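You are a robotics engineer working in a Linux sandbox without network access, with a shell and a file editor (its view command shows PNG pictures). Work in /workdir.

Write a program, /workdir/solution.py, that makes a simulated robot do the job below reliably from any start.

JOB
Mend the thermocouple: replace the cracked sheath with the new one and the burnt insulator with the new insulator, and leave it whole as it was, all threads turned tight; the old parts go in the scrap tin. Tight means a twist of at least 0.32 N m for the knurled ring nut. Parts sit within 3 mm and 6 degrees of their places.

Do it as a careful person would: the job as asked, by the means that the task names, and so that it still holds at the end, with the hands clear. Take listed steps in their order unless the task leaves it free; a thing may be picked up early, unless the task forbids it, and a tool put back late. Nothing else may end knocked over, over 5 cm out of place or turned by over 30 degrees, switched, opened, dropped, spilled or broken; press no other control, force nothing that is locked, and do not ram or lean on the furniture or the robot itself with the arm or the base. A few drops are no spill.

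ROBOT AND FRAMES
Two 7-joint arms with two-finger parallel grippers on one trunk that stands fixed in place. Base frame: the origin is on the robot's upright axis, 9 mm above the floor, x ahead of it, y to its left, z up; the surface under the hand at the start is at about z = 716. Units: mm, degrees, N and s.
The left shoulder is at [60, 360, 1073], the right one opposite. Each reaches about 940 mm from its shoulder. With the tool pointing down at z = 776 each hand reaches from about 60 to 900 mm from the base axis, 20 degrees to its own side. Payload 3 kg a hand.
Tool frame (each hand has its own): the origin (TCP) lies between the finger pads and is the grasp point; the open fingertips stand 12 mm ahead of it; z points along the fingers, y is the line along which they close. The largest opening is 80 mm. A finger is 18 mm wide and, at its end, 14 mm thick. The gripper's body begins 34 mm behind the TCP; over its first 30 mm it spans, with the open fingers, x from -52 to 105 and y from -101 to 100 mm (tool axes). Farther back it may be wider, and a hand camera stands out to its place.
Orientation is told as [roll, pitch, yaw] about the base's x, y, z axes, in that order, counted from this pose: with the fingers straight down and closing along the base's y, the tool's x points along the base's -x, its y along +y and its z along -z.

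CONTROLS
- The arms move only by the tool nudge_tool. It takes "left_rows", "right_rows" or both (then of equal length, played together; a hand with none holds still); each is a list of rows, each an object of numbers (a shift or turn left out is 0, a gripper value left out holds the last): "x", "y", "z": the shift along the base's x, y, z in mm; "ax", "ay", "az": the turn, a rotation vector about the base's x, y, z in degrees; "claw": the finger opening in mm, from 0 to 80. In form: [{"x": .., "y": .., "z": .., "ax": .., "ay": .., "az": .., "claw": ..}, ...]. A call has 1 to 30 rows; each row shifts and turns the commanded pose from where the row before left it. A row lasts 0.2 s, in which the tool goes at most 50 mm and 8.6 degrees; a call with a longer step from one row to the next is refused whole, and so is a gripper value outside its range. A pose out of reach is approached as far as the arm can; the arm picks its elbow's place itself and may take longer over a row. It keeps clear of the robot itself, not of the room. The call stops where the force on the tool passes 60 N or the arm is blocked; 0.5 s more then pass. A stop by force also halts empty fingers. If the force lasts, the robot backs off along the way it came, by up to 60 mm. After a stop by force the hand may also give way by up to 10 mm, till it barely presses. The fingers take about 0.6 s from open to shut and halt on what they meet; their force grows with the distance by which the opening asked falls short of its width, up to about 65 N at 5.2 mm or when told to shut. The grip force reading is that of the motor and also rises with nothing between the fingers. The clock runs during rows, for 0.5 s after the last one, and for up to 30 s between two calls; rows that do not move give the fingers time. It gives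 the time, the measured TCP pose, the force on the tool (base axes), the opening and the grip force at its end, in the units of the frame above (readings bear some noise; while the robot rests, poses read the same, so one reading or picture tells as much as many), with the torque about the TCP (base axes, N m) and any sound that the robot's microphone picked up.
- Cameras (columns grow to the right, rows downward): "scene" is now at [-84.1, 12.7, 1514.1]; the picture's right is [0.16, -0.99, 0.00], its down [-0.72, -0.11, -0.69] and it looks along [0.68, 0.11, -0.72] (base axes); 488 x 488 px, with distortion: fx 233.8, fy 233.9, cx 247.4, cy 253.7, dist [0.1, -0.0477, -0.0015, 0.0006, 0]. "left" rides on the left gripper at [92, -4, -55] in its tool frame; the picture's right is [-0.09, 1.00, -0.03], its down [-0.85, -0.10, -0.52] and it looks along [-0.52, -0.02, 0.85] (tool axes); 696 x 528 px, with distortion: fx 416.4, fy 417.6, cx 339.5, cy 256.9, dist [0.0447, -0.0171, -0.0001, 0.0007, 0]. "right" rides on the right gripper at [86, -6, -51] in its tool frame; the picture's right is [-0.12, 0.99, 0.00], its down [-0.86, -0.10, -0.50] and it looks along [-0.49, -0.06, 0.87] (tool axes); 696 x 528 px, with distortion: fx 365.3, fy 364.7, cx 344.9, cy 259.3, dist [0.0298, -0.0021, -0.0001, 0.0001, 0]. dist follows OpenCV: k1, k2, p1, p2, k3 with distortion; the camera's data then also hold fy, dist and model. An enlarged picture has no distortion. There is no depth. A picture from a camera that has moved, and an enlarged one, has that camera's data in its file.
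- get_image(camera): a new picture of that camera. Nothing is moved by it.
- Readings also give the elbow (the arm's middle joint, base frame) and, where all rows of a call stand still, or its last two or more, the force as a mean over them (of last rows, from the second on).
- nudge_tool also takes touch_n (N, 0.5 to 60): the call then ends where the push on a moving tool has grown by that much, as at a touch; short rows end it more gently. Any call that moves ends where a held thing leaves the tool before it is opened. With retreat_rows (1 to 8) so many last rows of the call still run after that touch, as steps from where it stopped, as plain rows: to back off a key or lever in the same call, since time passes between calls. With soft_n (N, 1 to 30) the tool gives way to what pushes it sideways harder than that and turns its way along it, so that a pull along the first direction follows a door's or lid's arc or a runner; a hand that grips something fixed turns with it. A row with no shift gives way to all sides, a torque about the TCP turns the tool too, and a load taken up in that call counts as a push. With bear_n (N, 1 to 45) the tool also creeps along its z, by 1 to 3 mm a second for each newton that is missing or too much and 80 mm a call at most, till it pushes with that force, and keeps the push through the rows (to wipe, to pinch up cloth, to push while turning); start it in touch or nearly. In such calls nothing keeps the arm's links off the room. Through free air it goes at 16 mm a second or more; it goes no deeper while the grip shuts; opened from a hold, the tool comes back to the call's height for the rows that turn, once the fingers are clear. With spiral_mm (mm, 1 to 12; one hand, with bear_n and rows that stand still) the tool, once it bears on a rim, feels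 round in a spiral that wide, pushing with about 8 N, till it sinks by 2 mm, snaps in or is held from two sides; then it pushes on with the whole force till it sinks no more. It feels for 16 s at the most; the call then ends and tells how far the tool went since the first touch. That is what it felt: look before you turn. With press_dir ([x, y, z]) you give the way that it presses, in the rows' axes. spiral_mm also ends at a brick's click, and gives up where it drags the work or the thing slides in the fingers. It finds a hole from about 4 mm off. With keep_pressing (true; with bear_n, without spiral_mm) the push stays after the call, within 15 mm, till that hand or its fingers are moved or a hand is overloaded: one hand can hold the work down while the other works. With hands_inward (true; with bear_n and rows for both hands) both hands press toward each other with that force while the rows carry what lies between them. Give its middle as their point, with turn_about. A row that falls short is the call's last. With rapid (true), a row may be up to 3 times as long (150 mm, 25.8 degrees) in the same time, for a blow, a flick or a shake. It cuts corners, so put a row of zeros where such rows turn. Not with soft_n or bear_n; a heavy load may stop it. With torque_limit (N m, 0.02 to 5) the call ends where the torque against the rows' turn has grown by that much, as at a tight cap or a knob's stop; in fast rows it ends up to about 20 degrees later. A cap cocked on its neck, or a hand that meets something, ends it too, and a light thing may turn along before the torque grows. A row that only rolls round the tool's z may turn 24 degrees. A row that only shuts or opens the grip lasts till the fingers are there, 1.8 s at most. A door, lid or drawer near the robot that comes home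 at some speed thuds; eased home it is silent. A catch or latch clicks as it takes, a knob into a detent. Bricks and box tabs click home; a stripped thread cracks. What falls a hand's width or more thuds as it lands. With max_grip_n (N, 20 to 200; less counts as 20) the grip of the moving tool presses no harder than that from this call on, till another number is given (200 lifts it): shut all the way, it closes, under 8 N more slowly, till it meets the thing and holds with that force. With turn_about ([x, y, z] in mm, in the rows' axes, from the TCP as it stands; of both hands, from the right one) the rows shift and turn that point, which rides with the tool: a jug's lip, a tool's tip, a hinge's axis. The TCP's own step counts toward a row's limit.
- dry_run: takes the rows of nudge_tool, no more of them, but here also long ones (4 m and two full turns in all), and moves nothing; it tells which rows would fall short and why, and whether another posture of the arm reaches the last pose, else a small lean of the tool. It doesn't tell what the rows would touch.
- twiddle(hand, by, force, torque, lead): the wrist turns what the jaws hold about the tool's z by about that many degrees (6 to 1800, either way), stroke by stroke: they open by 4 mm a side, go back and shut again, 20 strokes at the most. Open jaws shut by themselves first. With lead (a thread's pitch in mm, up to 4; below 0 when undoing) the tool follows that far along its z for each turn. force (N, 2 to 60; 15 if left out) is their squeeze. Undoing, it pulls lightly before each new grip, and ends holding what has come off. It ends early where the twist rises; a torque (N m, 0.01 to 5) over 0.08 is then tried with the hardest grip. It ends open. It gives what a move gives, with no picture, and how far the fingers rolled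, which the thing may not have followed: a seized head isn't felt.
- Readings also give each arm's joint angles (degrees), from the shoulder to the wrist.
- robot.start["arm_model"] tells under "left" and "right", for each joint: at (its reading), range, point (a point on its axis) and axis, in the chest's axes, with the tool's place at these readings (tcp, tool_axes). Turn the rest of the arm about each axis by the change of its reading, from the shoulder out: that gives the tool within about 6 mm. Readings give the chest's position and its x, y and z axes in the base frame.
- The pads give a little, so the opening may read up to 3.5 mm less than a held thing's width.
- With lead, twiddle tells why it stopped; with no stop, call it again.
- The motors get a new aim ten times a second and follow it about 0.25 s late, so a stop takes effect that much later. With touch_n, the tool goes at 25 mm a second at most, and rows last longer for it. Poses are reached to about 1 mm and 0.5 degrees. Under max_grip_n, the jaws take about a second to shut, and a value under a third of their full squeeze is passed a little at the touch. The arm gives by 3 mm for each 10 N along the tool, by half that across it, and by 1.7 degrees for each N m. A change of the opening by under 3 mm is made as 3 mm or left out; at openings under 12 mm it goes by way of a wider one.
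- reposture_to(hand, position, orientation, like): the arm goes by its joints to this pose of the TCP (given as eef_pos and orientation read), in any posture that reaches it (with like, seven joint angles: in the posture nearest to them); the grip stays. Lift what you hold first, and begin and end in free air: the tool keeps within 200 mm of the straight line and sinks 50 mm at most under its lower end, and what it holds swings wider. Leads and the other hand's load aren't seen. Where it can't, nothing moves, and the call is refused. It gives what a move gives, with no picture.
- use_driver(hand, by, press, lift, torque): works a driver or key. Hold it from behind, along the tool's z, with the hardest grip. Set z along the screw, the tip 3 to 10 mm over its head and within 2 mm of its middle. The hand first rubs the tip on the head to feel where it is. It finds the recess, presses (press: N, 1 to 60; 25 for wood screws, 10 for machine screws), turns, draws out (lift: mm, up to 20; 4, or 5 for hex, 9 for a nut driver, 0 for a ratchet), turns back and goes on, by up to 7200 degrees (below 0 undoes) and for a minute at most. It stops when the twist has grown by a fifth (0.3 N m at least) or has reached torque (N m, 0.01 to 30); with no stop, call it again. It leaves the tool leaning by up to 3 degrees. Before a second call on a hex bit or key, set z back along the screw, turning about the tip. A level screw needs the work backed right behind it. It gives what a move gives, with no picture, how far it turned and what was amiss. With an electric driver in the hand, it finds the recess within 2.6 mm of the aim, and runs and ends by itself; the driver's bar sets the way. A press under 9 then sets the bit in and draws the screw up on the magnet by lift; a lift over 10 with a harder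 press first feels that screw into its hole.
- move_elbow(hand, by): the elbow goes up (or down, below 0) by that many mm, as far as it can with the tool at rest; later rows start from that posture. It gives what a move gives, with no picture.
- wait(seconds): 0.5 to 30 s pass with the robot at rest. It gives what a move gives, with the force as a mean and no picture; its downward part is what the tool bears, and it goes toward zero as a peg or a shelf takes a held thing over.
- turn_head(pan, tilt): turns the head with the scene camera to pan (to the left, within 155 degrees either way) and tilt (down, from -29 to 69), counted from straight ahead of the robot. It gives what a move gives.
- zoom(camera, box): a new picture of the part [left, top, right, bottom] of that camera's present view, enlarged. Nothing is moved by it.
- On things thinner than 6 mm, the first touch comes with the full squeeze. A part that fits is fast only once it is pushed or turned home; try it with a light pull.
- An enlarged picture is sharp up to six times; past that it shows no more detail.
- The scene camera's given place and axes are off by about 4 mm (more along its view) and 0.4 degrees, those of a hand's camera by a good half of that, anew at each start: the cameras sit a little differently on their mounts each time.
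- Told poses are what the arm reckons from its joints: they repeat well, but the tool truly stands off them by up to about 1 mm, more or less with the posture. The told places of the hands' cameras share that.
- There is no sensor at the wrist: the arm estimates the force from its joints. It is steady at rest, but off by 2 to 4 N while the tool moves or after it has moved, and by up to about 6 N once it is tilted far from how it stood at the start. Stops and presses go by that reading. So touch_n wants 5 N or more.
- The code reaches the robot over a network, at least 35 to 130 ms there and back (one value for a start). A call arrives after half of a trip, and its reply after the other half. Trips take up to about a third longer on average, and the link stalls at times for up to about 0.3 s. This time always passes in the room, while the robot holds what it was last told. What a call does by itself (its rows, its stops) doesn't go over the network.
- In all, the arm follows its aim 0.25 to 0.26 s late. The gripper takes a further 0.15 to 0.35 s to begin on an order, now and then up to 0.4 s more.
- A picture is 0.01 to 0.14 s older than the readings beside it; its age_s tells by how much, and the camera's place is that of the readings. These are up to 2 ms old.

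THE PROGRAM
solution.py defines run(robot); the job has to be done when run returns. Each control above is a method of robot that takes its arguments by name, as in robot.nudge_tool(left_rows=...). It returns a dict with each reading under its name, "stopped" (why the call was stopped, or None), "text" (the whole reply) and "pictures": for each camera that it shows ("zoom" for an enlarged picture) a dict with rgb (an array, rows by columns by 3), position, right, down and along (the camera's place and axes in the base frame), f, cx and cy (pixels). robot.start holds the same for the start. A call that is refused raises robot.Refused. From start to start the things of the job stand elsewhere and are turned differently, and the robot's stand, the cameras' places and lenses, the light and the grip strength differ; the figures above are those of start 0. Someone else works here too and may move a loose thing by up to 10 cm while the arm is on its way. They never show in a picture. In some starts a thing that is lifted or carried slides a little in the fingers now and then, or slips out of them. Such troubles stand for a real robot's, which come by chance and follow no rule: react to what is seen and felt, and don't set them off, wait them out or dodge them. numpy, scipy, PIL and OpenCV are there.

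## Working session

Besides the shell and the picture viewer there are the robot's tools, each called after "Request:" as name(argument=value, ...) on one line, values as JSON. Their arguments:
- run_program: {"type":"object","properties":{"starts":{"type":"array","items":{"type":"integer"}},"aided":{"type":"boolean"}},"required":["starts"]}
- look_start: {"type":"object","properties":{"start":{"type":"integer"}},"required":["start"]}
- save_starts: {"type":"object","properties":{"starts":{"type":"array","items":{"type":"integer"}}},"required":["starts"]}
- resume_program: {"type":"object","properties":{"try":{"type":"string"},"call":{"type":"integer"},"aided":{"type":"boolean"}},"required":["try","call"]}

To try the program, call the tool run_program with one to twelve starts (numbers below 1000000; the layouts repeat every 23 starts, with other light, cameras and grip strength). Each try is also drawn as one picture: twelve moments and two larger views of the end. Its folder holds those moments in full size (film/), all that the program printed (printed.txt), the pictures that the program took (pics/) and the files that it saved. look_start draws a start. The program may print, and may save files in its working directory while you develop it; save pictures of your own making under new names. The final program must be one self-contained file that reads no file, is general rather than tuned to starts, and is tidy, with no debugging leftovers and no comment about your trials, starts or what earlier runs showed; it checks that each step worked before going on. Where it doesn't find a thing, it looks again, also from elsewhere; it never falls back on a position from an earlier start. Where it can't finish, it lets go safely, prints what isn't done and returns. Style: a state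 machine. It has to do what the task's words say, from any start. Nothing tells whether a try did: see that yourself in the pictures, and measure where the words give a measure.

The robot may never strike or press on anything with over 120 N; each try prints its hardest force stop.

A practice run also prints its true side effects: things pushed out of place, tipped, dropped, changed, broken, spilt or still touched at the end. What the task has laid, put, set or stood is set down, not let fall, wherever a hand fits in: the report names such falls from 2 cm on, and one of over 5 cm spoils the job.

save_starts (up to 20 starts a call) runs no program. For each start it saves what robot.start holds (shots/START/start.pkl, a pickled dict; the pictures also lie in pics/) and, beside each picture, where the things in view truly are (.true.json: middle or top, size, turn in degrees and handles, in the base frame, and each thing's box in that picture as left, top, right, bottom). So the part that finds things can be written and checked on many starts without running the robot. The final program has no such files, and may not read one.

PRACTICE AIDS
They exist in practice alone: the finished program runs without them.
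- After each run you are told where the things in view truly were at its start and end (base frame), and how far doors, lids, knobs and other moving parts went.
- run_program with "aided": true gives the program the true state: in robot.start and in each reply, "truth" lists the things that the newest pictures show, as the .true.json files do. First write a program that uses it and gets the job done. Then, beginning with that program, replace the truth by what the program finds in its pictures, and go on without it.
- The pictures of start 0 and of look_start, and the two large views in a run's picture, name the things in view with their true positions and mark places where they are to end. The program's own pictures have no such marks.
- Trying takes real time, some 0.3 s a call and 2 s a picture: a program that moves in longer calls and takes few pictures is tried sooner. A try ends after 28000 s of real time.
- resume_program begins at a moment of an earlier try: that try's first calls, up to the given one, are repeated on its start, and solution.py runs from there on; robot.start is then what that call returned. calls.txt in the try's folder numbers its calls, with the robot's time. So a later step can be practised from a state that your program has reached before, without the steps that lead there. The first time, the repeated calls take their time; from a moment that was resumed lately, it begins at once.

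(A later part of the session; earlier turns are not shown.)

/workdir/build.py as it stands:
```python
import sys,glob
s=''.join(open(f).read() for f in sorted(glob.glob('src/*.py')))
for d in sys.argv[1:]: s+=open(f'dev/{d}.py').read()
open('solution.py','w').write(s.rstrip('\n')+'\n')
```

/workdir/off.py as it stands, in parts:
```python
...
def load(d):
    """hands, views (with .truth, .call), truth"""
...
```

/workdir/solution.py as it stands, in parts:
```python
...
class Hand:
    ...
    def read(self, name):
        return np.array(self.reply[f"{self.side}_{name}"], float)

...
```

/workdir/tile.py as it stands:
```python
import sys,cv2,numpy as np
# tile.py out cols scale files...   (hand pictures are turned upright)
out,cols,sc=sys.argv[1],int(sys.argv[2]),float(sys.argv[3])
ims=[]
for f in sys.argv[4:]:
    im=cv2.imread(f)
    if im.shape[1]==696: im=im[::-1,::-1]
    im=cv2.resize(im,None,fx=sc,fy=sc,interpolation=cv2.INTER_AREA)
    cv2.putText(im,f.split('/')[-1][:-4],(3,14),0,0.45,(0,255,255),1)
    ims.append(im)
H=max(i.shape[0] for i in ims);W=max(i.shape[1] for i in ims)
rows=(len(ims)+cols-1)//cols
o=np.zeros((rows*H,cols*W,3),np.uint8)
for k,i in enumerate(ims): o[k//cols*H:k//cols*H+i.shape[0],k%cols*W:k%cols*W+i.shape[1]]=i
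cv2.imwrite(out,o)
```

```bash
cd /workdir && python build.py && awk 'length>100' solution.py; python -c "import ast;ast.parse(open('solution.py').read())"; diff solution.py solution_052.py; cp solution.py solution_062.py; rm -rf src_062; cp -r src src_062
```

```text
296,303d295
<     def sway(self, reach):
<         """Goes a little way out to all sides, and back. True if nothing hindered it."""
<         pad, tool = self.aim
<         poses = [(pad + reach * level(angle), tool) for angle in (0, 180, 90, 270)]
<         stopped = self.play(self.rows_through(poses, step=4), touch_n=10)
<         self.travel([(pad, tool)], step=4)
<         return not stopped
< 
1768,1769c1760
<         """Draws the held part straight up, off the thermocouple if it is on it.
<         The sheath's tip may catch in the nut; it slides back when the nut is swayed."""
---
>         """Draws the held part straight up, off the thermocouple if it is on it."""
1773,1778c1764,1765
<         for way in (rise, 6.0, 2.0, 2.0):
<             if not hand.feel(hand.aim[0] + way * UP, 45) or not hand.grips(body):
<                 break
<             if not (on_it and hand.load.shape is NUT) or hand.sway(9):
<                 return
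<         raise Setback(f"the {hand.load.name} did not come up freely")
---
>         if not hand.feel(hand.aim[0] + rise * UP, 45) or not hand.grips(body):
>             raise Setback(f"the {hand.load.name} did not come up")
```

Request:
run_program(starts=[429,439,440,441,442,443,444,445,446,447])

```text
start 429: the program ran to its end; ended at 1001 s after 533 calls; force stops 0; side effects: none; picture: runs/062_start429/film.png
truly, at the start (base frame, mm): insulator middle [753.0, 153.0, 734.0], turned 11.0 degrees; sheath middle [687.0, 0.0, 768.0], turned 118.0 degrees; knurled ring nut middle [760.0, 35.0, 780.0], turned -83.0 degrees; cracked sheath middle [760.0, 35.0, 826.0], turned -83.0 degrees; scrap tin top [791.0, -255.0, 726.0], turned -110.0 degrees
truly, at the end (base frame, mm): sheath middle [761.0, 35.0, 826.0], turned 164.0 degrees; knurled ring nut middle [760.0, 35.0, 780.0], turned 91.0 degrees; cracked sheath middle [799.0, -236.0, 740.0], turned 164.0 degrees; burnt insulator middle [777.0, -299.0, 737.0], turned 22.0 degrees; scrap tin top [792.0, -254.0, 726.0], turned -110.0 degrees
The ring nut bears a twist of 0.89 N m.
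The thermocouple is mended, and the old parts are in the scrap tin.

start 439: the program ran to its end; ended at 953 s after 490 calls; force stops 0; side effects: none; picture: runs/062_start439/film.png
truly, at the start (base frame, mm): insulator middle [616.0, 107.0, 747.0], turned -14.0 degrees; sheath middle [636.0, 199.0, 782.0], turned -147.0 degrees; knurled ring nut middle [755.0, 50.0, 781.0], turned -88.0 degrees; cracked sheath middle [755.0, 50.0, 828.0], turned -88.0 degrees; scrap tin top [814.0, -222.0, 724.0], turned -119.0 degrees; peg board middle [618.0, 202.0, 736.0], turned -83.0 degrees
truly, at the end (base frame, mm): sheath middle [756.0, 50.0, 828.0], turned -102.0 degrees; knurled ring nut middle [755.0, 50.0, 781.0], turned -74.0 degrees; cracked sheath middle [801.0, -237.0, 738.0], turned 67.0 degrees; burnt insulator middle [837.0, -184.0, 736.0], turned -118.0 degrees; scrap tin top [814.0, -222.0, 724.0], turned -119.0 degrees
The ring nut bears a twist of 0.63 N m.
The thermocouple is mended, and the old parts are in the scrap tin.

start 440: the program ran to its end; ended at 1075 s after 552 calls; force stops 0; side effects: none; picture: runs/062_start440/film.png
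truly, at the start (base frame, mm): insulator middle [659.0, 318.0, 740.0], turned 60.0 degrees; sheath middle [795.0, 351.0, 772.0], turned 34.0 degrees; knurled ring nut middle [802.0, 218.0, 784.0], turned -80.0 degrees; cracked sheath middle [802.0, 218.0, 827.0], turned -80.0 degrees; scrap tin top [752.0, 18.0, 733.0], turned -48.0 degrees; peg board middle [736.0, 526.0, 743.0], turned -130.0 degrees; scrap tin middle [752.0, 18.0, 745.0], turned -48.0 degrees
truly, at the end (base frame, mm): sheath middle [801.0, 219.0, 827.0], turned 33.0 degrees; knurled ring nut middle [802.0, 218.0, 784.0], turned 86.0 degrees; cracked sheath middle [769.0, 2.0, 746.0], turned -129.0 degrees; burnt insulator middle [748.0, 57.0, 744.0], turned -35.0 degrees; scrap tin top [752.0, 18.0, 733.0], turned -48.0 degrees
Setback while threading on the new insulator and those above it: the sound insulator has moved
The ring nut bears a twist of 0.95 N m.
The thermocouple is mended, and the old parts are in the scrap tin.

start 441: the program ran to its end; ended at 938 s after 452 calls; force stops 0; side effects: none; picture: runs/062_start441/film.png
truly, at the start (base frame, mm): insulator middle [678.0, 185.0, 740.0], turned 165.0 degrees; sheath middle [811.0, 221.0, 790.0], turned 111.0 degrees; knurled ring nut middle [747.0, -98.0, 789.0], turned -99.0 degrees; cracked sheath middle [747.0, -98.0, 836.0], turned -99.0 degrees; scrap tin top [725.0, -270.0, 732.0], turned -107.0 degrees; peg board middle [804.0, 184.0, 744.0], turned -120.0 degrees
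truly, at the end (base frame, mm): sheath middle [747.0, -98.0, 836.0], turned 36.0 degrees; knurled ring nut middle [747.0, -98.0, 789.0], turned 45.0 degrees; cracked sheath middle [729.0, -290.0, 747.0], turned 60.0 degrees; burnt insulator middle [736.0, -243.0, 744.0], turned -37.0 degrees; scrap tin top [725.0, -270.0, 732.0], turned -107.0 degrees
The ring nut bears a twist of 0.68 N m.
The thermocouple is mended, and the old parts are in the scrap tin.

start 442: the program ran to its end; ended at 938 s after 443 calls; force stops 0; side effects: none; picture: runs/062_start442/film.png
truly, at the start (base frame, mm): insulator middle [817.0, 322.0, 744.0], turned -42.0 degrees; sheath middle [639.0, 463.0, 746.0], turned -171.0 degrees; knurled ring nut middle [739.0, 354.0, 792.0], turned -86.0 degrees; cracked sheath middle [739.0, 354.0, 838.0], turned -86.0 degrees; scrap tin top [703.0, 70.0, 736.0], turned -68.0 degrees; scrap tin middle [703.0, 70.0, 747.0], turned -68.0 degrees
truly, at the end (base frame, mm): sheath middle [739.0, 353.0, 838.0], turned 140.0 degrees; knurled ring nut middle [739.0, 354.0, 792.0], turned -36.0 degrees; cracked sheath middle [699.0, 95.0, 750.0], turned 82.0 degrees; burnt insulator middle [701.0, 36.0, 748.0], turned 79.0 degrees; scrap tin top [703.0, 70.0, 736.0], turned -68.0 degrees
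The ring nut bears a twist of 0.62 N m.
The thermocouple is mended, and the old parts are in the scrap tin.

start 443: the program ran to its end; ended at 1211 s after 647 calls; force stops 0; side effects: none; picture: runs/062_start443/film.png
truly, at the start (base frame, mm): insulator middle [751.0, 272.0, 737.0], turned -117.0 degrees; sheath middle [698.0, 99.0, 770.0], turned 167.0 degrees; knurled ring nut middle [772.0, 146.0, 782.0], turned -77.0 degrees; cracked sheath middle [772.0, 146.0, 826.0], turned -77.0 degrees; scrap tin top [769.0, -197.0, 730.0], turned -79.0 degrees; peg board middle [716.0, 426.0, 741.0], turned -111.0 degrees; scrap tin middle [769.0, -197.0, 741.0], turned -79.0 degrees
truly, at the end (base frame, mm): sheath middle [773.0, 146.0, 826.0], turned -179.0 degrees; knurled ring nut middle [772.0, 146.0, 782.0], turned -167.0 degrees; cracked sheath middle [761.0, -190.0, 743.0], turned -166.0 degrees; burnt insulator middle [779.0, -253.0, 741.0], turned -167.0 degrees; scrap tin top [769.0, -197.0, 730.0], turned -79.0 degrees
The ring nut bears a twist of 0.93 N m.
The thermocouple is mended, and the old parts are in the scrap tin.

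start 444: the program ran to its end; ended at 893 s after 447 calls; force stops 0; side effects: none; picture: runs/062_start444/film.png
truly, at the start (base frame, mm): insulator middle [838.0, -265.0, 743.0], turned -81.0 degrees; sheath middle [645.0, -14.0, 779.0], turned 34.0 degrees; knurled ring nut middle [775.0, -203.0, 792.0], turned -94.0 degrees; cracked sheath middle [775.0, -203.0, 840.0], turned -94.0 degrees; scrap tin top [641.0, -299.0, 735.0], turned 117.0 degrees
truly, at the end (base frame, mm): sheath middle [775.0, -203.0, 840.0], turned 49.0 degrees; knurled ring nut middle [775.0, -203.0, 792.0], turned -72.0 degrees; cracked sheath middle [648.0, -321.0, 749.0], turned -157.0 degrees; burnt insulator middle [620.0, -254.0, 747.0], turned 162.0 degrees; scrap tin top [641.0, -299.0, 735.0], turned 117.0 degrees
The ring nut bears a twist of 0.82 N m.
The thermocouple is mended, and the old parts are in the scrap tin.

start 445: the program ran to its end; ended at 1367 s after 753 calls; force stops 0; side effects: none; picture: runs/062_start445/film.png
truly, at the start (base frame, mm): insulator middle [791.0, 223.0, 759.0], turned -70.0 degrees; sheath middle [683.0, 7.0, 780.0], turned 173.0 degrees; knurled ring nut middle [760.0, -35.0, 793.0], turned -92.0 degrees; cracked sheath middle [760.0, -35.0, 840.0], turned -92.0 degrees; scrap tin top [682.0, -189.0, 737.0], turned -117.0 degrees; peg board middle [760.0, 187.0, 749.0], turned -128.0 degrees
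truly, at the end (base frame, mm): sheath middle [760.0, -35.0, 840.0], turned -56.0 degrees; knurled ring nut middle [760.0, -35.0, 793.0], turned -35.0 degrees; cracked sheath middle [692.0, -170.0, 751.0], turned 150.0 degrees; burnt insulator middle [663.0, -229.0, 749.0], turned 58.0 degrees; scrap tin top [682.0, -189.0, 737.0], turned -117.0 degrees
Setback while threading on the new insulator and those above it: the new insulator has moved
Setback while putting on the new sheath: the new sheath does not go down to its seat
The ring nut bears a twist of 1.21 N m.
The thermocouple is mended, and the old parts are in the scrap tin.

start 446: the program ran to its end; ended at 1279 s after 702 calls; force stops 0; side effects: none; picture: runs/062_start446/film.png
truly, at the start (base frame, mm): insulator middle [832.0, 186.0, 733.0], turned -54.0 degrees; sheath middle [647.0, 190.0, 765.0], turned 87.0 degrees; knurled ring nut middle [766.0, 7.0, 777.0], turned -90.0 degrees; cracked sheath middle [766.0, 7.0, 820.0], turned -90.0 degrees; scrap tin top [671.0, -180.0, 726.0], turned -35.0 degrees; peg board middle [702.0, 300.0, 737.0], turned -124.0 degrees; scrap tin middle [671.0, -180.0, 739.0], turned -35.0 degrees
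truly, at the end (base frame, mm): sheath middle [767.0, 7.0, 820.0], turned -3.0 degrees; knurled ring nut middle [766.0, 7.0, 777.0], turned -172.0 degrees; cracked sheath middle [688.0, -190.0, 739.0], turned 59.0 degrees; burnt insulator middle [641.0, -141.0, 737.0], turned 46.0 degrees; scrap tin top [671.0, -180.0, 726.0], turned -35.0 degrees
The ring nut bears a twist of 0.77 N m.
The thermocouple is mended, and the old parts are in the scrap tin.

start 447: the program ran to its end; ended at 1283 s after 666 calls; force stops 0; side effects: none; picture: runs/062_start447/film.png
truly, at the start (base frame, mm): insulator middle [697.0, -28.0, 730.0], turned -147.0 degrees; sheath middle [771.0, 290.0, 778.0], turned 172.0 degrees; knurled ring nut middle [772.0, -74.0, 777.0], turned -95.0 degrees; cracked sheath middle [772.0, -74.0, 821.0], turned -95.0 degrees; scrap tin top [789.0, -369.0, 723.0], turned -97.0 degrees; peg board middle [789.0, 252.0, 734.0], turned -93.0 degrees
truly, at the end (base frame, mm): sheath middle [772.0, -75.0, 821.0], turned -97.0 degrees; knurled ring nut middle [772.0, -74.0, 777.0], turned 148.0 degrees; cracked sheath middle [789.0, -347.0, 737.0], turned 89.0 degrees; burnt insulator middle [787.0, -414.0, 734.0], turned -169.0 degrees; scrap tin top [789.0, -369.0, 723.0], turned -97.0 degrees
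The ring nut bears a twist of 0.72 N m.
The thermocouple is mended, and the old parts are in the scrap tin.
```

```bash
cd /workdir; cat t_final.py; python t_final.py 062 429:760,35,780 439:755,50,781 440:802,218,784 441:747,-98,789 442:739,354,792 443:772,146,782 444:775,-203,792 445:760,-35,793 446:766,7,777 447:772,-74,777
```

```text
"""t_final.py run start:x,y,z ... : views aimed at the thermocouple (nut middle given) -> v/t.jpg"""
import sys, glob, json, numpy as np, cv2
rows=[]
for a in sys.argv[2:]:
    s,p=a.split(':'); p=np.array(p.split(','),float); tiles=[]
    for f in sorted(glob.glob(f'runs/{sys.argv[1]}_start{s}/pics/*_zoom.json'),key=lambda f:int(f.split('/')[-1].split('_')[0])):
        j=json.load(open(f)); A=np.array([j['right'],j['down'],j['along']]); l=A@(p+[0,0,28]-j['position'])
        u=np.array([j['cx'],j['cy']])+j['f']*l[:2]/l[2]; im=cv2.imread(f[:-4]+'png'); span=im.shape[0]*l[2]/j['f']
        if l[2]>0 and 155<span<185 and np.abs(u-np.array(im.shape[1::-1])/2).max()<45:
            t=cv2.resize(im[:,int(u[0])-130:int(u[0])+130],(104,210),interpolation=cv2.INTER_AREA); t=np.clip(t*(110/t.mean()),0,255).astype(np.uint8)
            cv2.putText(t,s,(2,12),0,0.45,(0,255,255),1); tiles.append(t)
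    rows.append(tiles)
n=max(map(len,rows)); rows=[np.hstack(r+[np.zeros_like(r[0])]*(n-len(r))) for r in rows]
if len(rows)%2: rows.append(np.zeros_like(rows[0]))
h=len(rows)//2; cv2.imwrite('v/t.jpg',np.hstack([np.vstack(rows[:h]),np.vstack(rows[h:])]))
```

View /workdir/v/t.jpg

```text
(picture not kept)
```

```bash
cd /workdir && P=runs/062_start445/pics; F=$(ls $P/*_zoom.png | sort -t/ -k4 -n | tail -24); echo "$F" | sed 's/.*\///' | tr '\n' ' '; ./py tile.py v/t.jpg 5 0.5 $(echo "$F" | sed -n '1,20p')
```

```text
476_zoom.png 478_zoom.png 488_zoom.png 490_zoom.png 493_zoom.png 499_zoom.png 501_zoom.png 509_zoom.png 511_zoom.png 518_zoom.png 520_zoom.png 532_zoom.png 559_zoom.png 562_zoom.png 567_zoom.png 569_zoom.png 579_zoom.png 583_zoom.png 585_zoom.png 590_zoom.png 592_zoom.png 789_zoom.png 807_zoom.png 809_zoom.png 
```

View /workdir/v/t.jpg

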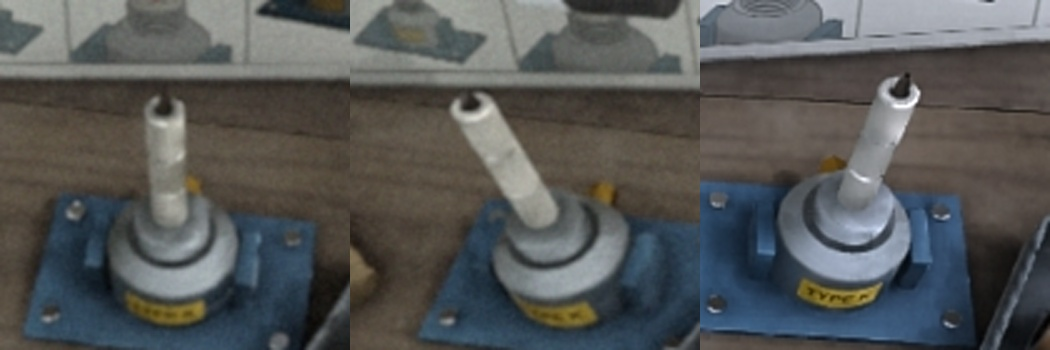

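```bash
cd /workdir && cat > /tmp/c.py <<'EOF'
import glob, json, numpy as np, cv2
p=np.array([760,-35,820.]); T=[]
for f in sorted(glob.glob('runs/062_start445/pics/5[3-5]?_[lr]*.json')):
    j=json.load(open(f)); A=np.array([j['right'],j['down'],j['along']]); l=A@(p-j['position'])
    u=(np.array([j['cx'],j['cy']])+j['f']*l[:2]/l[2]).astype(int); im=cv2.imread(f[:-4]+'png')
    if 70<u[0]<626 and 70<u[1]<458: T.append(cv2.resize(im[u[1]-70:u[1]+70,u[0]-70:u[0]+70][::-1,::-1],None,fx=2.5,fy=2.5,interpolation=cv2.INTER_CUBIC))
cv2.imwrite('v/t.jpg',np.hstack(T))
EOF
python /tmp/c.py; cmp solution.py solution_062.py && echo clean
```

```text
clean
```

View /workdir/v/t.jpg

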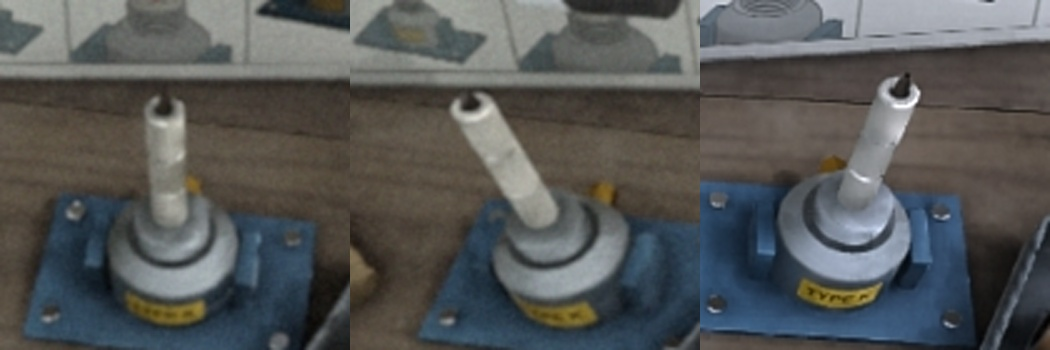

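Request:
run_program(starts=[448,449,450,451,452,453,454,455,456,457])

```text
start 448: the program ran to its end; ended at 1127 s after 576 calls; force stops 0; side effects: none; picture: runs/063_start448/film.png
truly, at the start (base frame, mm): insulator middle [699.0, 245.0, 730.0], turned 105.0 degrees; sheath middle [683.0, 187.0, 763.0], turned -1.0 degrees; knurled ring nut middle [750.0, 70.0, 775.0], turned -92.0 degrees; cracked sheath middle [750.0, 70.0, 819.0], turned -92.0 degrees; scrap tin top [814.0, -193.0, 723.0], turned -57.0 degrees; scrap tin middle [814.0, -193.0, 736.0], turned -57.0 degrees; peg board middle [743.0, 365.0, 734.0], turned -87.0 degrees
truly, at the end (base frame, mm): sheath middle [751.0, 70.0, 819.0], turned -50.0 degrees; knurled ring nut middle [750.0, 70.0, 775.0], turned 141.0 degrees; cracked sheath middle [822.0, -208.0, 737.0], turned 120.0 degrees; burnt insulator middle [799.0, -165.0, 735.0], turned -168.0 degrees; scrap tin top [814.0, -192.0, 723.0], turned -57.0 degrees
The ring nut bears a twist of 1.04 N m.
The thermocouple is mended, and the old parts are in the scrap tin.

start 449: the program ran to its end; ended at 1091 s after 575 calls; force stops 0; side effects: none; picture: runs/063_start449/film.png
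truly, at the start (base frame, mm): insulator middle [824.0, 246.0, 755.0], turned -16.0 degrees; sheath middle [857.0, 77.0, 775.0], turned -177.0 degrees; knurled ring nut middle [763.0, -87.0, 788.0], turned -90.0 degrees; cracked sheath middle [763.0, -87.0, 833.0], turned -90.0 degrees; scrap tin top [798.0, -362.0, 733.0], turned -81.0 degrees; peg board middle [728.0, 270.0, 745.0], turned -50.0 degrees
truly, at the end (base frame, mm): sheath middle [763.0, -87.0, 833.0], turned 176.0 degrees; knurled ring nut middle [763.0, -87.0, 788.0], turned 40.0 degrees; cracked sheath middle [798.0, -386.0, 747.0], turned 6.0 degrees; burnt insulator middle [792.0, -317.0, 745.0], turned 161.0 degrees; scrap tin top [798.0, -362.0, 733.0], turned -81.0 degrees
The ring nut bears a twist of 0.96 N m.
The thermocouple is mended, and the old parts are in the scrap tin.

start 450: the program ran to its end; ended at 1376 s after 727 calls; force stops 0; side effects: none; picture: runs/063_start450/film.png
truly, at the start (base frame, mm): insulator middle [751.0, 233.0, 740.0], turned 13.0 degrees; sheath middle [679.0, 360.0, 786.0], turned -172.0 degrees; knurled ring nut middle [791.0, 111.0, 785.0], turned -76.0 degrees; cracked sheath middle [791.0, 111.0, 829.0], turned -76.0 degrees; scrap tin top [834.0, -98.0, 732.0], turned -112.0 degrees
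truly, at the end (base frame, mm): sheath middle [792.0, 110.0, 829.0], turned -7.0 degrees; knurled ring nut middle [791.0, 111.0, 785.0], turned -150.0 degrees; cracked sheath middle [829.0, -117.0, 745.0], turned -77.0 degrees; burnt insulator middle [834.0, -67.0, 743.0], turned -122.0 degrees; scrap tin top [833.0, -97.0, 732.0], turned -112.0 degrees
Setback while putting the cracked sheath into the tin: the cracked sheath met something on its way down
The ring nut bears a twist of 1.09 N m.
The thermocouple is mended, and the old parts are in the scrap tin.

start 451: the program ran to its end; ended at 1132 s after 601 calls; force stops 0; side effects: none; picture: runs/063_start451/film.png
truly, at the start (base frame, mm): insulator middle [625.0, 131.0, 727.0], turned 9.0 degrees; sheath middle [632.0, 272.0, 775.0], turned -162.0 degrees; knurled ring nut middle [755.0, -23.0, 774.0], turned -92.0 degrees; cracked sheath middle [755.0, -23.0, 820.0], turned -92.0 degrees; scrap tin top [693.0, -242.0, 720.0], turned -52.0 degrees; peg board middle [709.0, 271.0, 731.0], turned -155.0 degrees; scrap tin middle [693.0, -242.0, 733.0], turned -52.0 degrees
truly, at the end (base frame, mm): sheath middle [756.0, -22.0, 820.0], turned 19.0 degrees; knurled ring nut middle [755.0, -23.0, 774.0], turned -80.0 degrees; cracked sheath middle [673.0, -231.0, 734.0], turned -142.0 degrees; burnt insulator middle [722.0, -280.0, 732.0], turned 59.0 degrees; scrap tin top [693.0, -242.0, 720.0], turned -52.0 degrees
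Setback while threading on the new insulator and those above it: the new insulator has moved
The ring nut bears a twist of 0.72 N m.
The thermocouple is mended, and the old parts are in the scrap tin.

start 452: the program ran to its end; ended at 1066 s after 554 calls; force stops 0; side effects: none; picture: runs/063_start452/film.png
truly, at the start (base frame, mm): insulator middle [753.0, 153.0, 734.0], turned 11.0 degrees; sheath middle [687.0, 0.0, 768.0], turned 118.0 degrees; knurled ring nut middle [760.0, 35.0, 780.0], turned -83.0 degrees; cracked sheath middle [760.0, 35.0, 826.0], turned -83.0 degrees; scrap tin top [791.0, -255.0, 726.0], turned -110.0 degrees
truly, at the end (base frame, mm): sheath middle [761.0, 35.0, 826.0], turned 163.0 degrees; knurled ring nut middle [760.0, 35.0, 780.0], turned -1.0 degrees; cracked sheath middle [798.0, -237.0, 740.0], turned 164.0 degrees; burnt insulator middle [776.0, -299.0, 737.0], turned 21.0 degrees; scrap tin top [791.0, -255.0, 726.0], turned -110.0 degrees
Setback while threading on the new insulator and those above it: the sound insulator has moved
The ring nut bears a twist of 0.67 N m.
The thermocouple is mended, and the old parts are in the scrap tin.

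start 453: the program ran to its end; ended at 906 s after 431 calls; force stops 0; side effects: none; picture: runs/063_start453/film.png
truly, at the start (base frame, mm): insulator middle [536.0, 390.0, 739.0], turned 72.0 degrees; sheath middle [722.0, 239.0, 774.0], turned -153.0 degrees; knurled ring nut middle [735.0, 138.0, 787.0], turned -80.0 degrees; cracked sheath middle [735.0, 138.0, 832.0], turned -80.0 degrees; scrap tin top [698.0, -68.0, 731.0], turned -116.0 degrees; scrap tin middle [698.0, -68.0, 743.0], turned -116.0 degrees; peg board middle [654.0, 428.0, 743.0], turned -105.0 degrees
truly, at the end (base frame, mm): sheath middle [736.0, 138.0, 832.0], turned -168.0 degrees; knurled ring nut middle [735.0, 138.0, 787.0], turned -113.0 degrees; cracked sheath middle [690.0, -85.0, 745.0], turned -28.0 degrees; burnt insulator middle [719.0, -26.0, 743.0], turned -46.0 degrees; scrap tin top [698.0, -68.0, 731.0], turned -116.0 degrees
The ring nut bears a twist of 0.69 N m.
The thermocouple is mended, and the old parts are in the scrap tin.

start 454: the program ran to its end; ended at 1200 s after 605 calls; force stops 0; side effects: none; picture: runs/063_start454/film.png
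truly, at the start (base frame, mm): insulator middle [685.0, 130.0, 732.0], turned 164.0 degrees; sheath middle [755.0, 247.0, 764.0], turned 31.0 degrees; knurled ring nut middle [791.0, 127.0, 776.0], turned -82.0 degrees; cracked sheath middle [791.0, 127.0, 820.0], turned -82.0 degrees; scrap tin top [761.0, -102.0, 724.0], turned -89.0 degrees; scrap tin middle [761.0, -102.0, 735.0], turned -89.0 degrees; peg board middle [727.0, 414.0, 735.0], turned -52.0 degrees
truly, at the end (base frame, mm): sheath middle [790.0, 127.0, 820.0], turned -7.0 degrees; knurled ring nut middle [791.0, 127.0, 776.0], turned 120.0 degrees; cracked sheath middle [756.0, -77.0, 738.0], turned 1.0 degrees; burnt insulator middle [765.0, -151.0, 735.0], turned -20.0 degrees; scrap tin top [761.0, -102.0, 724.0], turned -89.0 degrees
The ring nut bears a twist of 0.82 N m.
The thermocouple is mended, and the old parts are in the scrap tin.

start 455: the program ran to its end; ended at 1121 s after 609 calls; force stops 0; side effects: none; picture: runs/063_start455/film.png
truly, at the start (base frame, mm): insulator middle [700.0, 218.0, 737.0], turned -51.0 degrees; sheath middle [682.0, 82.0, 773.0], turned 67.0 degrees; knurled ring nut middle [754.0, 105.0, 787.0], turned -89.0 degrees; cracked sheath middle [754.0, 105.0, 834.0], turned -89.0 degrees; scrap tin top [754.0, -209.0, 729.0], turned -77.0 degrees; scrap tin middle [754.0, -209.0, 742.0], turned -77.0 degrees; peg board middle [664.0, 393.0, 742.0], turned -46.0 degrees
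truly, at the end (base frame, mm): sheath middle [755.0, 104.0, 834.0], turned 38.0 degrees; knurled ring nut middle [754.0, 105.0, 787.0], turned 4.0 degrees; cracked sheath middle [749.0, -192.0, 744.0], turned 60.0 degrees; burnt insulator middle [752.0, -253.0, 742.0], turned -172.0 degrees; scrap tin top [754.0, -209.0, 729.0], turned -77.0 degrees
The ring nut bears a twist of 0.77 N m.
The thermocouple is mended, and the old parts are in the scrap tin.

start 456: the program ran to its end; ended at 1050 s after 564 calls; force stops 0; side effects: none; picture: runs/063_start456/film.png
truly, at the start (base frame, mm): insulator middle [843.0, -110.0, 732.0], turned 81.0 degrees; sheath middle [622.0, 147.0, 783.0], turned -10.0 degrees; knurled ring nut middle [770.0, -86.0, 782.0], turned -91.0 degrees; cracked sheath middle [770.0, -86.0, 826.0], turned -91.0 degrees; scrap tin top [785.0, -359.0, 729.0], turned -144.0 degrees
truly, at the end (base frame, mm): sheath middle [769.0, -86.0, 826.0], turned -25.0 degrees; knurled ring nut middle [770.0, -86.0, 782.0], turned 84.0 degrees; cracked sheath middle [800.0, -346.0, 742.0], turned 119.0 degrees; burnt insulator middle [748.0, -387.0, 740.0], turned -46.0 degrees; scrap tin top [785.0, -359.0, 729.0], turned -144.0 degrees
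The ring nut bears a twist of 0.62 N m.
The thermocouple is mended, and the old parts are in the scrap tin.

start 457: the program ran to its end; ended at 1577 s after 884 calls; force stops 0; side effects: none; picture: runs/063_start457/film.png
truly, at the start (base frame, mm): insulator middle [828.0, 359.0, 748.0], turned 123.0 degrees; sheath middle [720.0, 35.0, 769.0], turned -60.0 degrees; knurled ring nut middle [805.0, 68.0, 781.0], turned -100.0 degrees; cracked sheath middle [805.0, 68.0, 826.0], turned -100.0 degrees; scrap tin top [731.0, -240.0, 727.0], turned -113.0 degrees; peg board middle [779.0, 347.0, 739.0], turned -113.0 degrees; scrap tin middle [731.0, -240.0, 740.0], turned -113.0 degrees
truly, at the end (base frame, mm): sheath middle [806.0, 68.0, 826.0], turned -132.0 degrees; knurled ring nut middle [805.0, 68.0, 781.0], turned -24.0 degrees; cracked sheath middle [711.0, -203.0, 741.0], turned -30.0 degrees; burnt insulator middle [745.0, -247.0, 739.0], turned 35.0 degrees; scrap tin top [733.0, -241.0, 727.0], turned -114.0 degrees
Setback while putting the cracked sheath into the tin: the cracked sheath is not where it was
Setback while threading on the new insulator and those above it: the new insulator has moved
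The ring nut bears a twist of 1.01 N m.
Setback while checking the work: the cracked sheath is not where it was
The thermocouple is mended, and the old parts are in the scrap tin.
```

```bash
cd /workdir; python t_final.py 063 448:750,70,775 449:763,-87,788 450:791,111,785 451:755,-23,774 452:760,35,780 453:735,138,787 454:791,127,776 455:754,105,787 456:770,-86,782 457:805,68,781; cp v/t.jpg v/stacks.jpg
cat > /tmp/c.py <<'EOF'
import glob, json, numpy as np, cv2
rows=[]
for s,p in ((450,[834,-98,745.]),(457,[731,-240,740.])):
    T=[]
    for f in sorted(glob.glob(f'runs/063_start{s}/pics/*_zoom.json'),key=lambda f:int(f.split('/')[-1].split('_')[0])):
        j=json.load(open(f)); A=np.array([j['right'],j['down'],j['along']]); l=A@(np.array(p)-j['position'])
        u=(np.array([j['cx'],j['cy']])+j['f']*l[:2]/l[2]); im=cv2.imread(f[:-4]+'png')
        if l[2]>0 and 170<u[0]<526 and 0<u[1]<528:
            t=cv2.resize(im[::-1,::-1],None,fx=.42,fy=.42,interpolation=cv2.INTER_AREA); t=np.clip(t*(100/t.mean()),0,255).astype(np.uint8)
            cv2.putText(t,f'{s} '+f.split('/')[-1][:-10],(3,14),0,0.45,(0,255,255),1); T.append(t)
    T=T[:12]; T+=[np.zeros_like(T[0])]*(12-len(T)); rows+=[np.hstack(T[:6]),np.hstack(T[6:])]
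cv2.imwrite('v/t.jpg',np.vstack(rows))
EOF
python /tmp/c.py
```

```text
(no output)
```

View /workdir/v/stacks.jpg

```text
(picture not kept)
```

View /workdir/v/t.jpg

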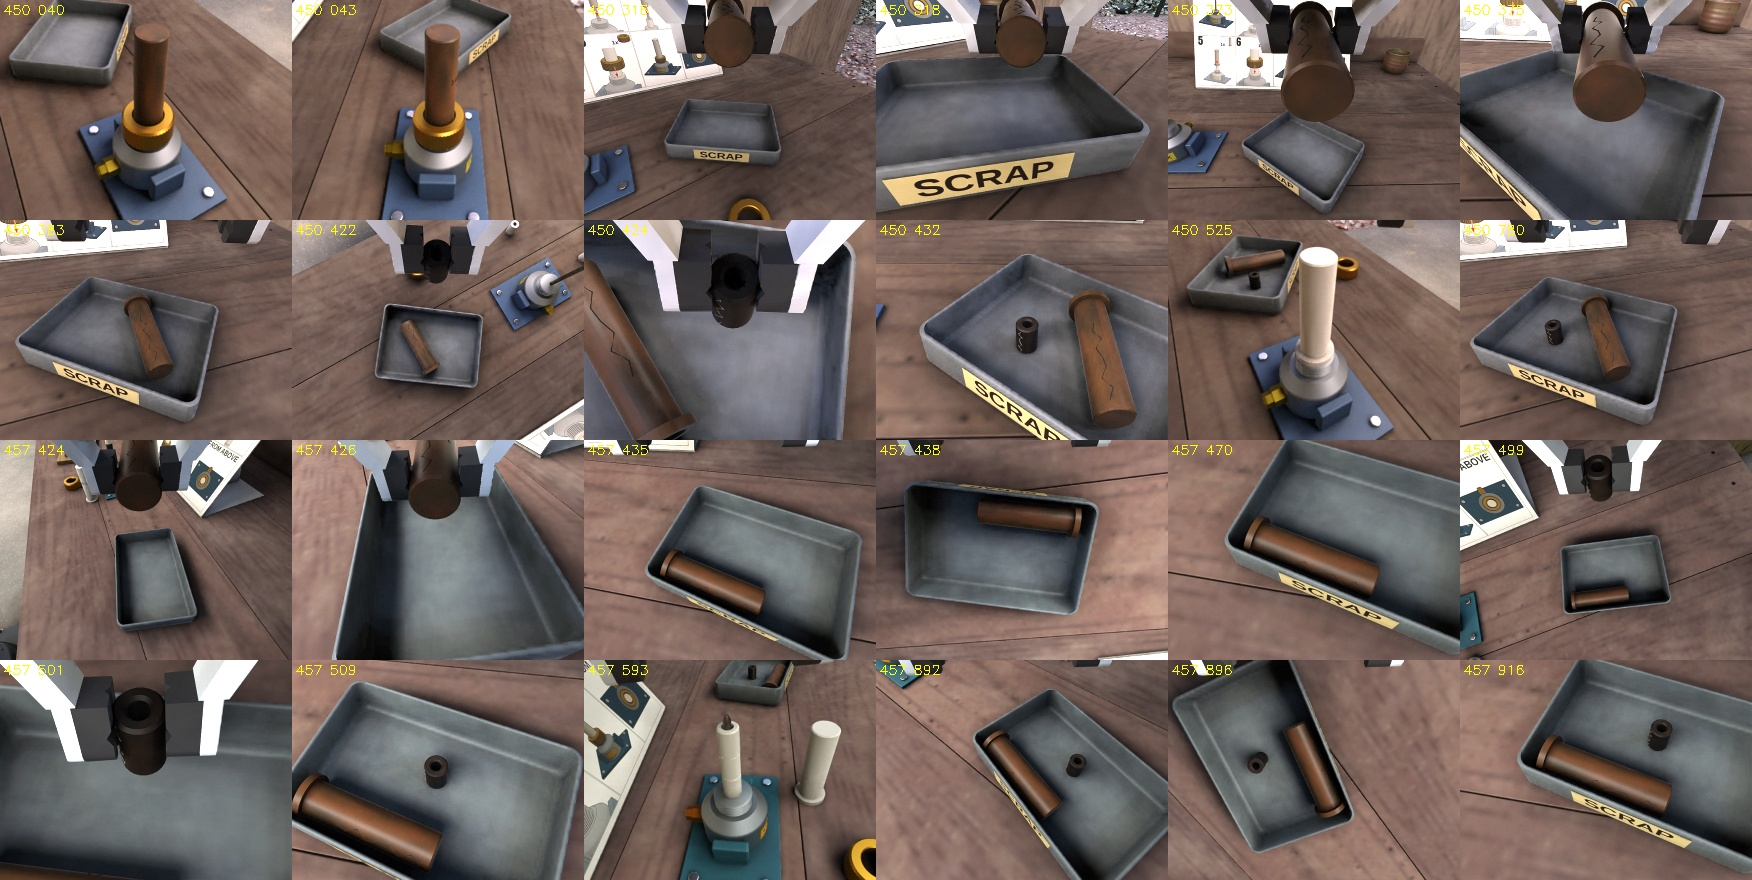

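```bash
cd /workdir && cmp solution.py runs/063_start457/solution.py && echo "same as tested"; sed -n 1,40p solution.py; grep -n "print(\|open(\|pickle\|truth\|sleep" solution.py; awk 'length>100' solution.py | wc -l; tail -5 solution.py
```

```text
same as tested
"""Mends a thermocouple: new sheath, new insulator, old parts into the scrap tin.

The job is a state machine (class Job, at the end). Before it come its tools: the arms'
kinematics and motion, the cameras, an outline fitter for turned parts, a survey of the
bench, and a planner that chooses hand and grip for each move of a part.

Lengths are in mm, angles in degrees, places in the base frame. A hand's pose is the middle
of its pads, a heading and a lean: the fingers lean from straight down toward the heading,
and the hand's camera is on the side that the heading points to.
"""
import collections
import contextlib
import copy
import functools
import itertools
from dataclasses import dataclass, replace
from enum import Enum, auto

import cv2
import numpy as np
from scipy.spatial.transform import Rotation

UP = np.array([0.0, 0.0, 1.0])
FLAT = np.eye(3)[:2]
SIDES = ("left", "right")


class Setback(Exception):
    """A step did not work out; the job takes stock and tries again."""


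# ----------------------------------------------------------------------------- geometry

def unit(v):
    return v / np.maximum(np.linalg.norm(v, axis=-1, keepdims=True), 1e-9)


def wrap(angle):
    return (angle + 180.0) % 360.0 - 180.0

2047:                print(f"Setback while {self.state.value}: {trouble}")
2218:                    print(f"The ring nut bears a twist of {twists[-1]:.2f} N m.")
2282:            print("Not done: " + "; ".join(step.value for step in left) + ".")
2284:            print("The thermocouple is mended, and the old parts are in the scrap tin.")
0
            print("The thermocouple is mended, and the old parts are in the scrap tin.")


def run(robot):
    Job(robot).run()
```

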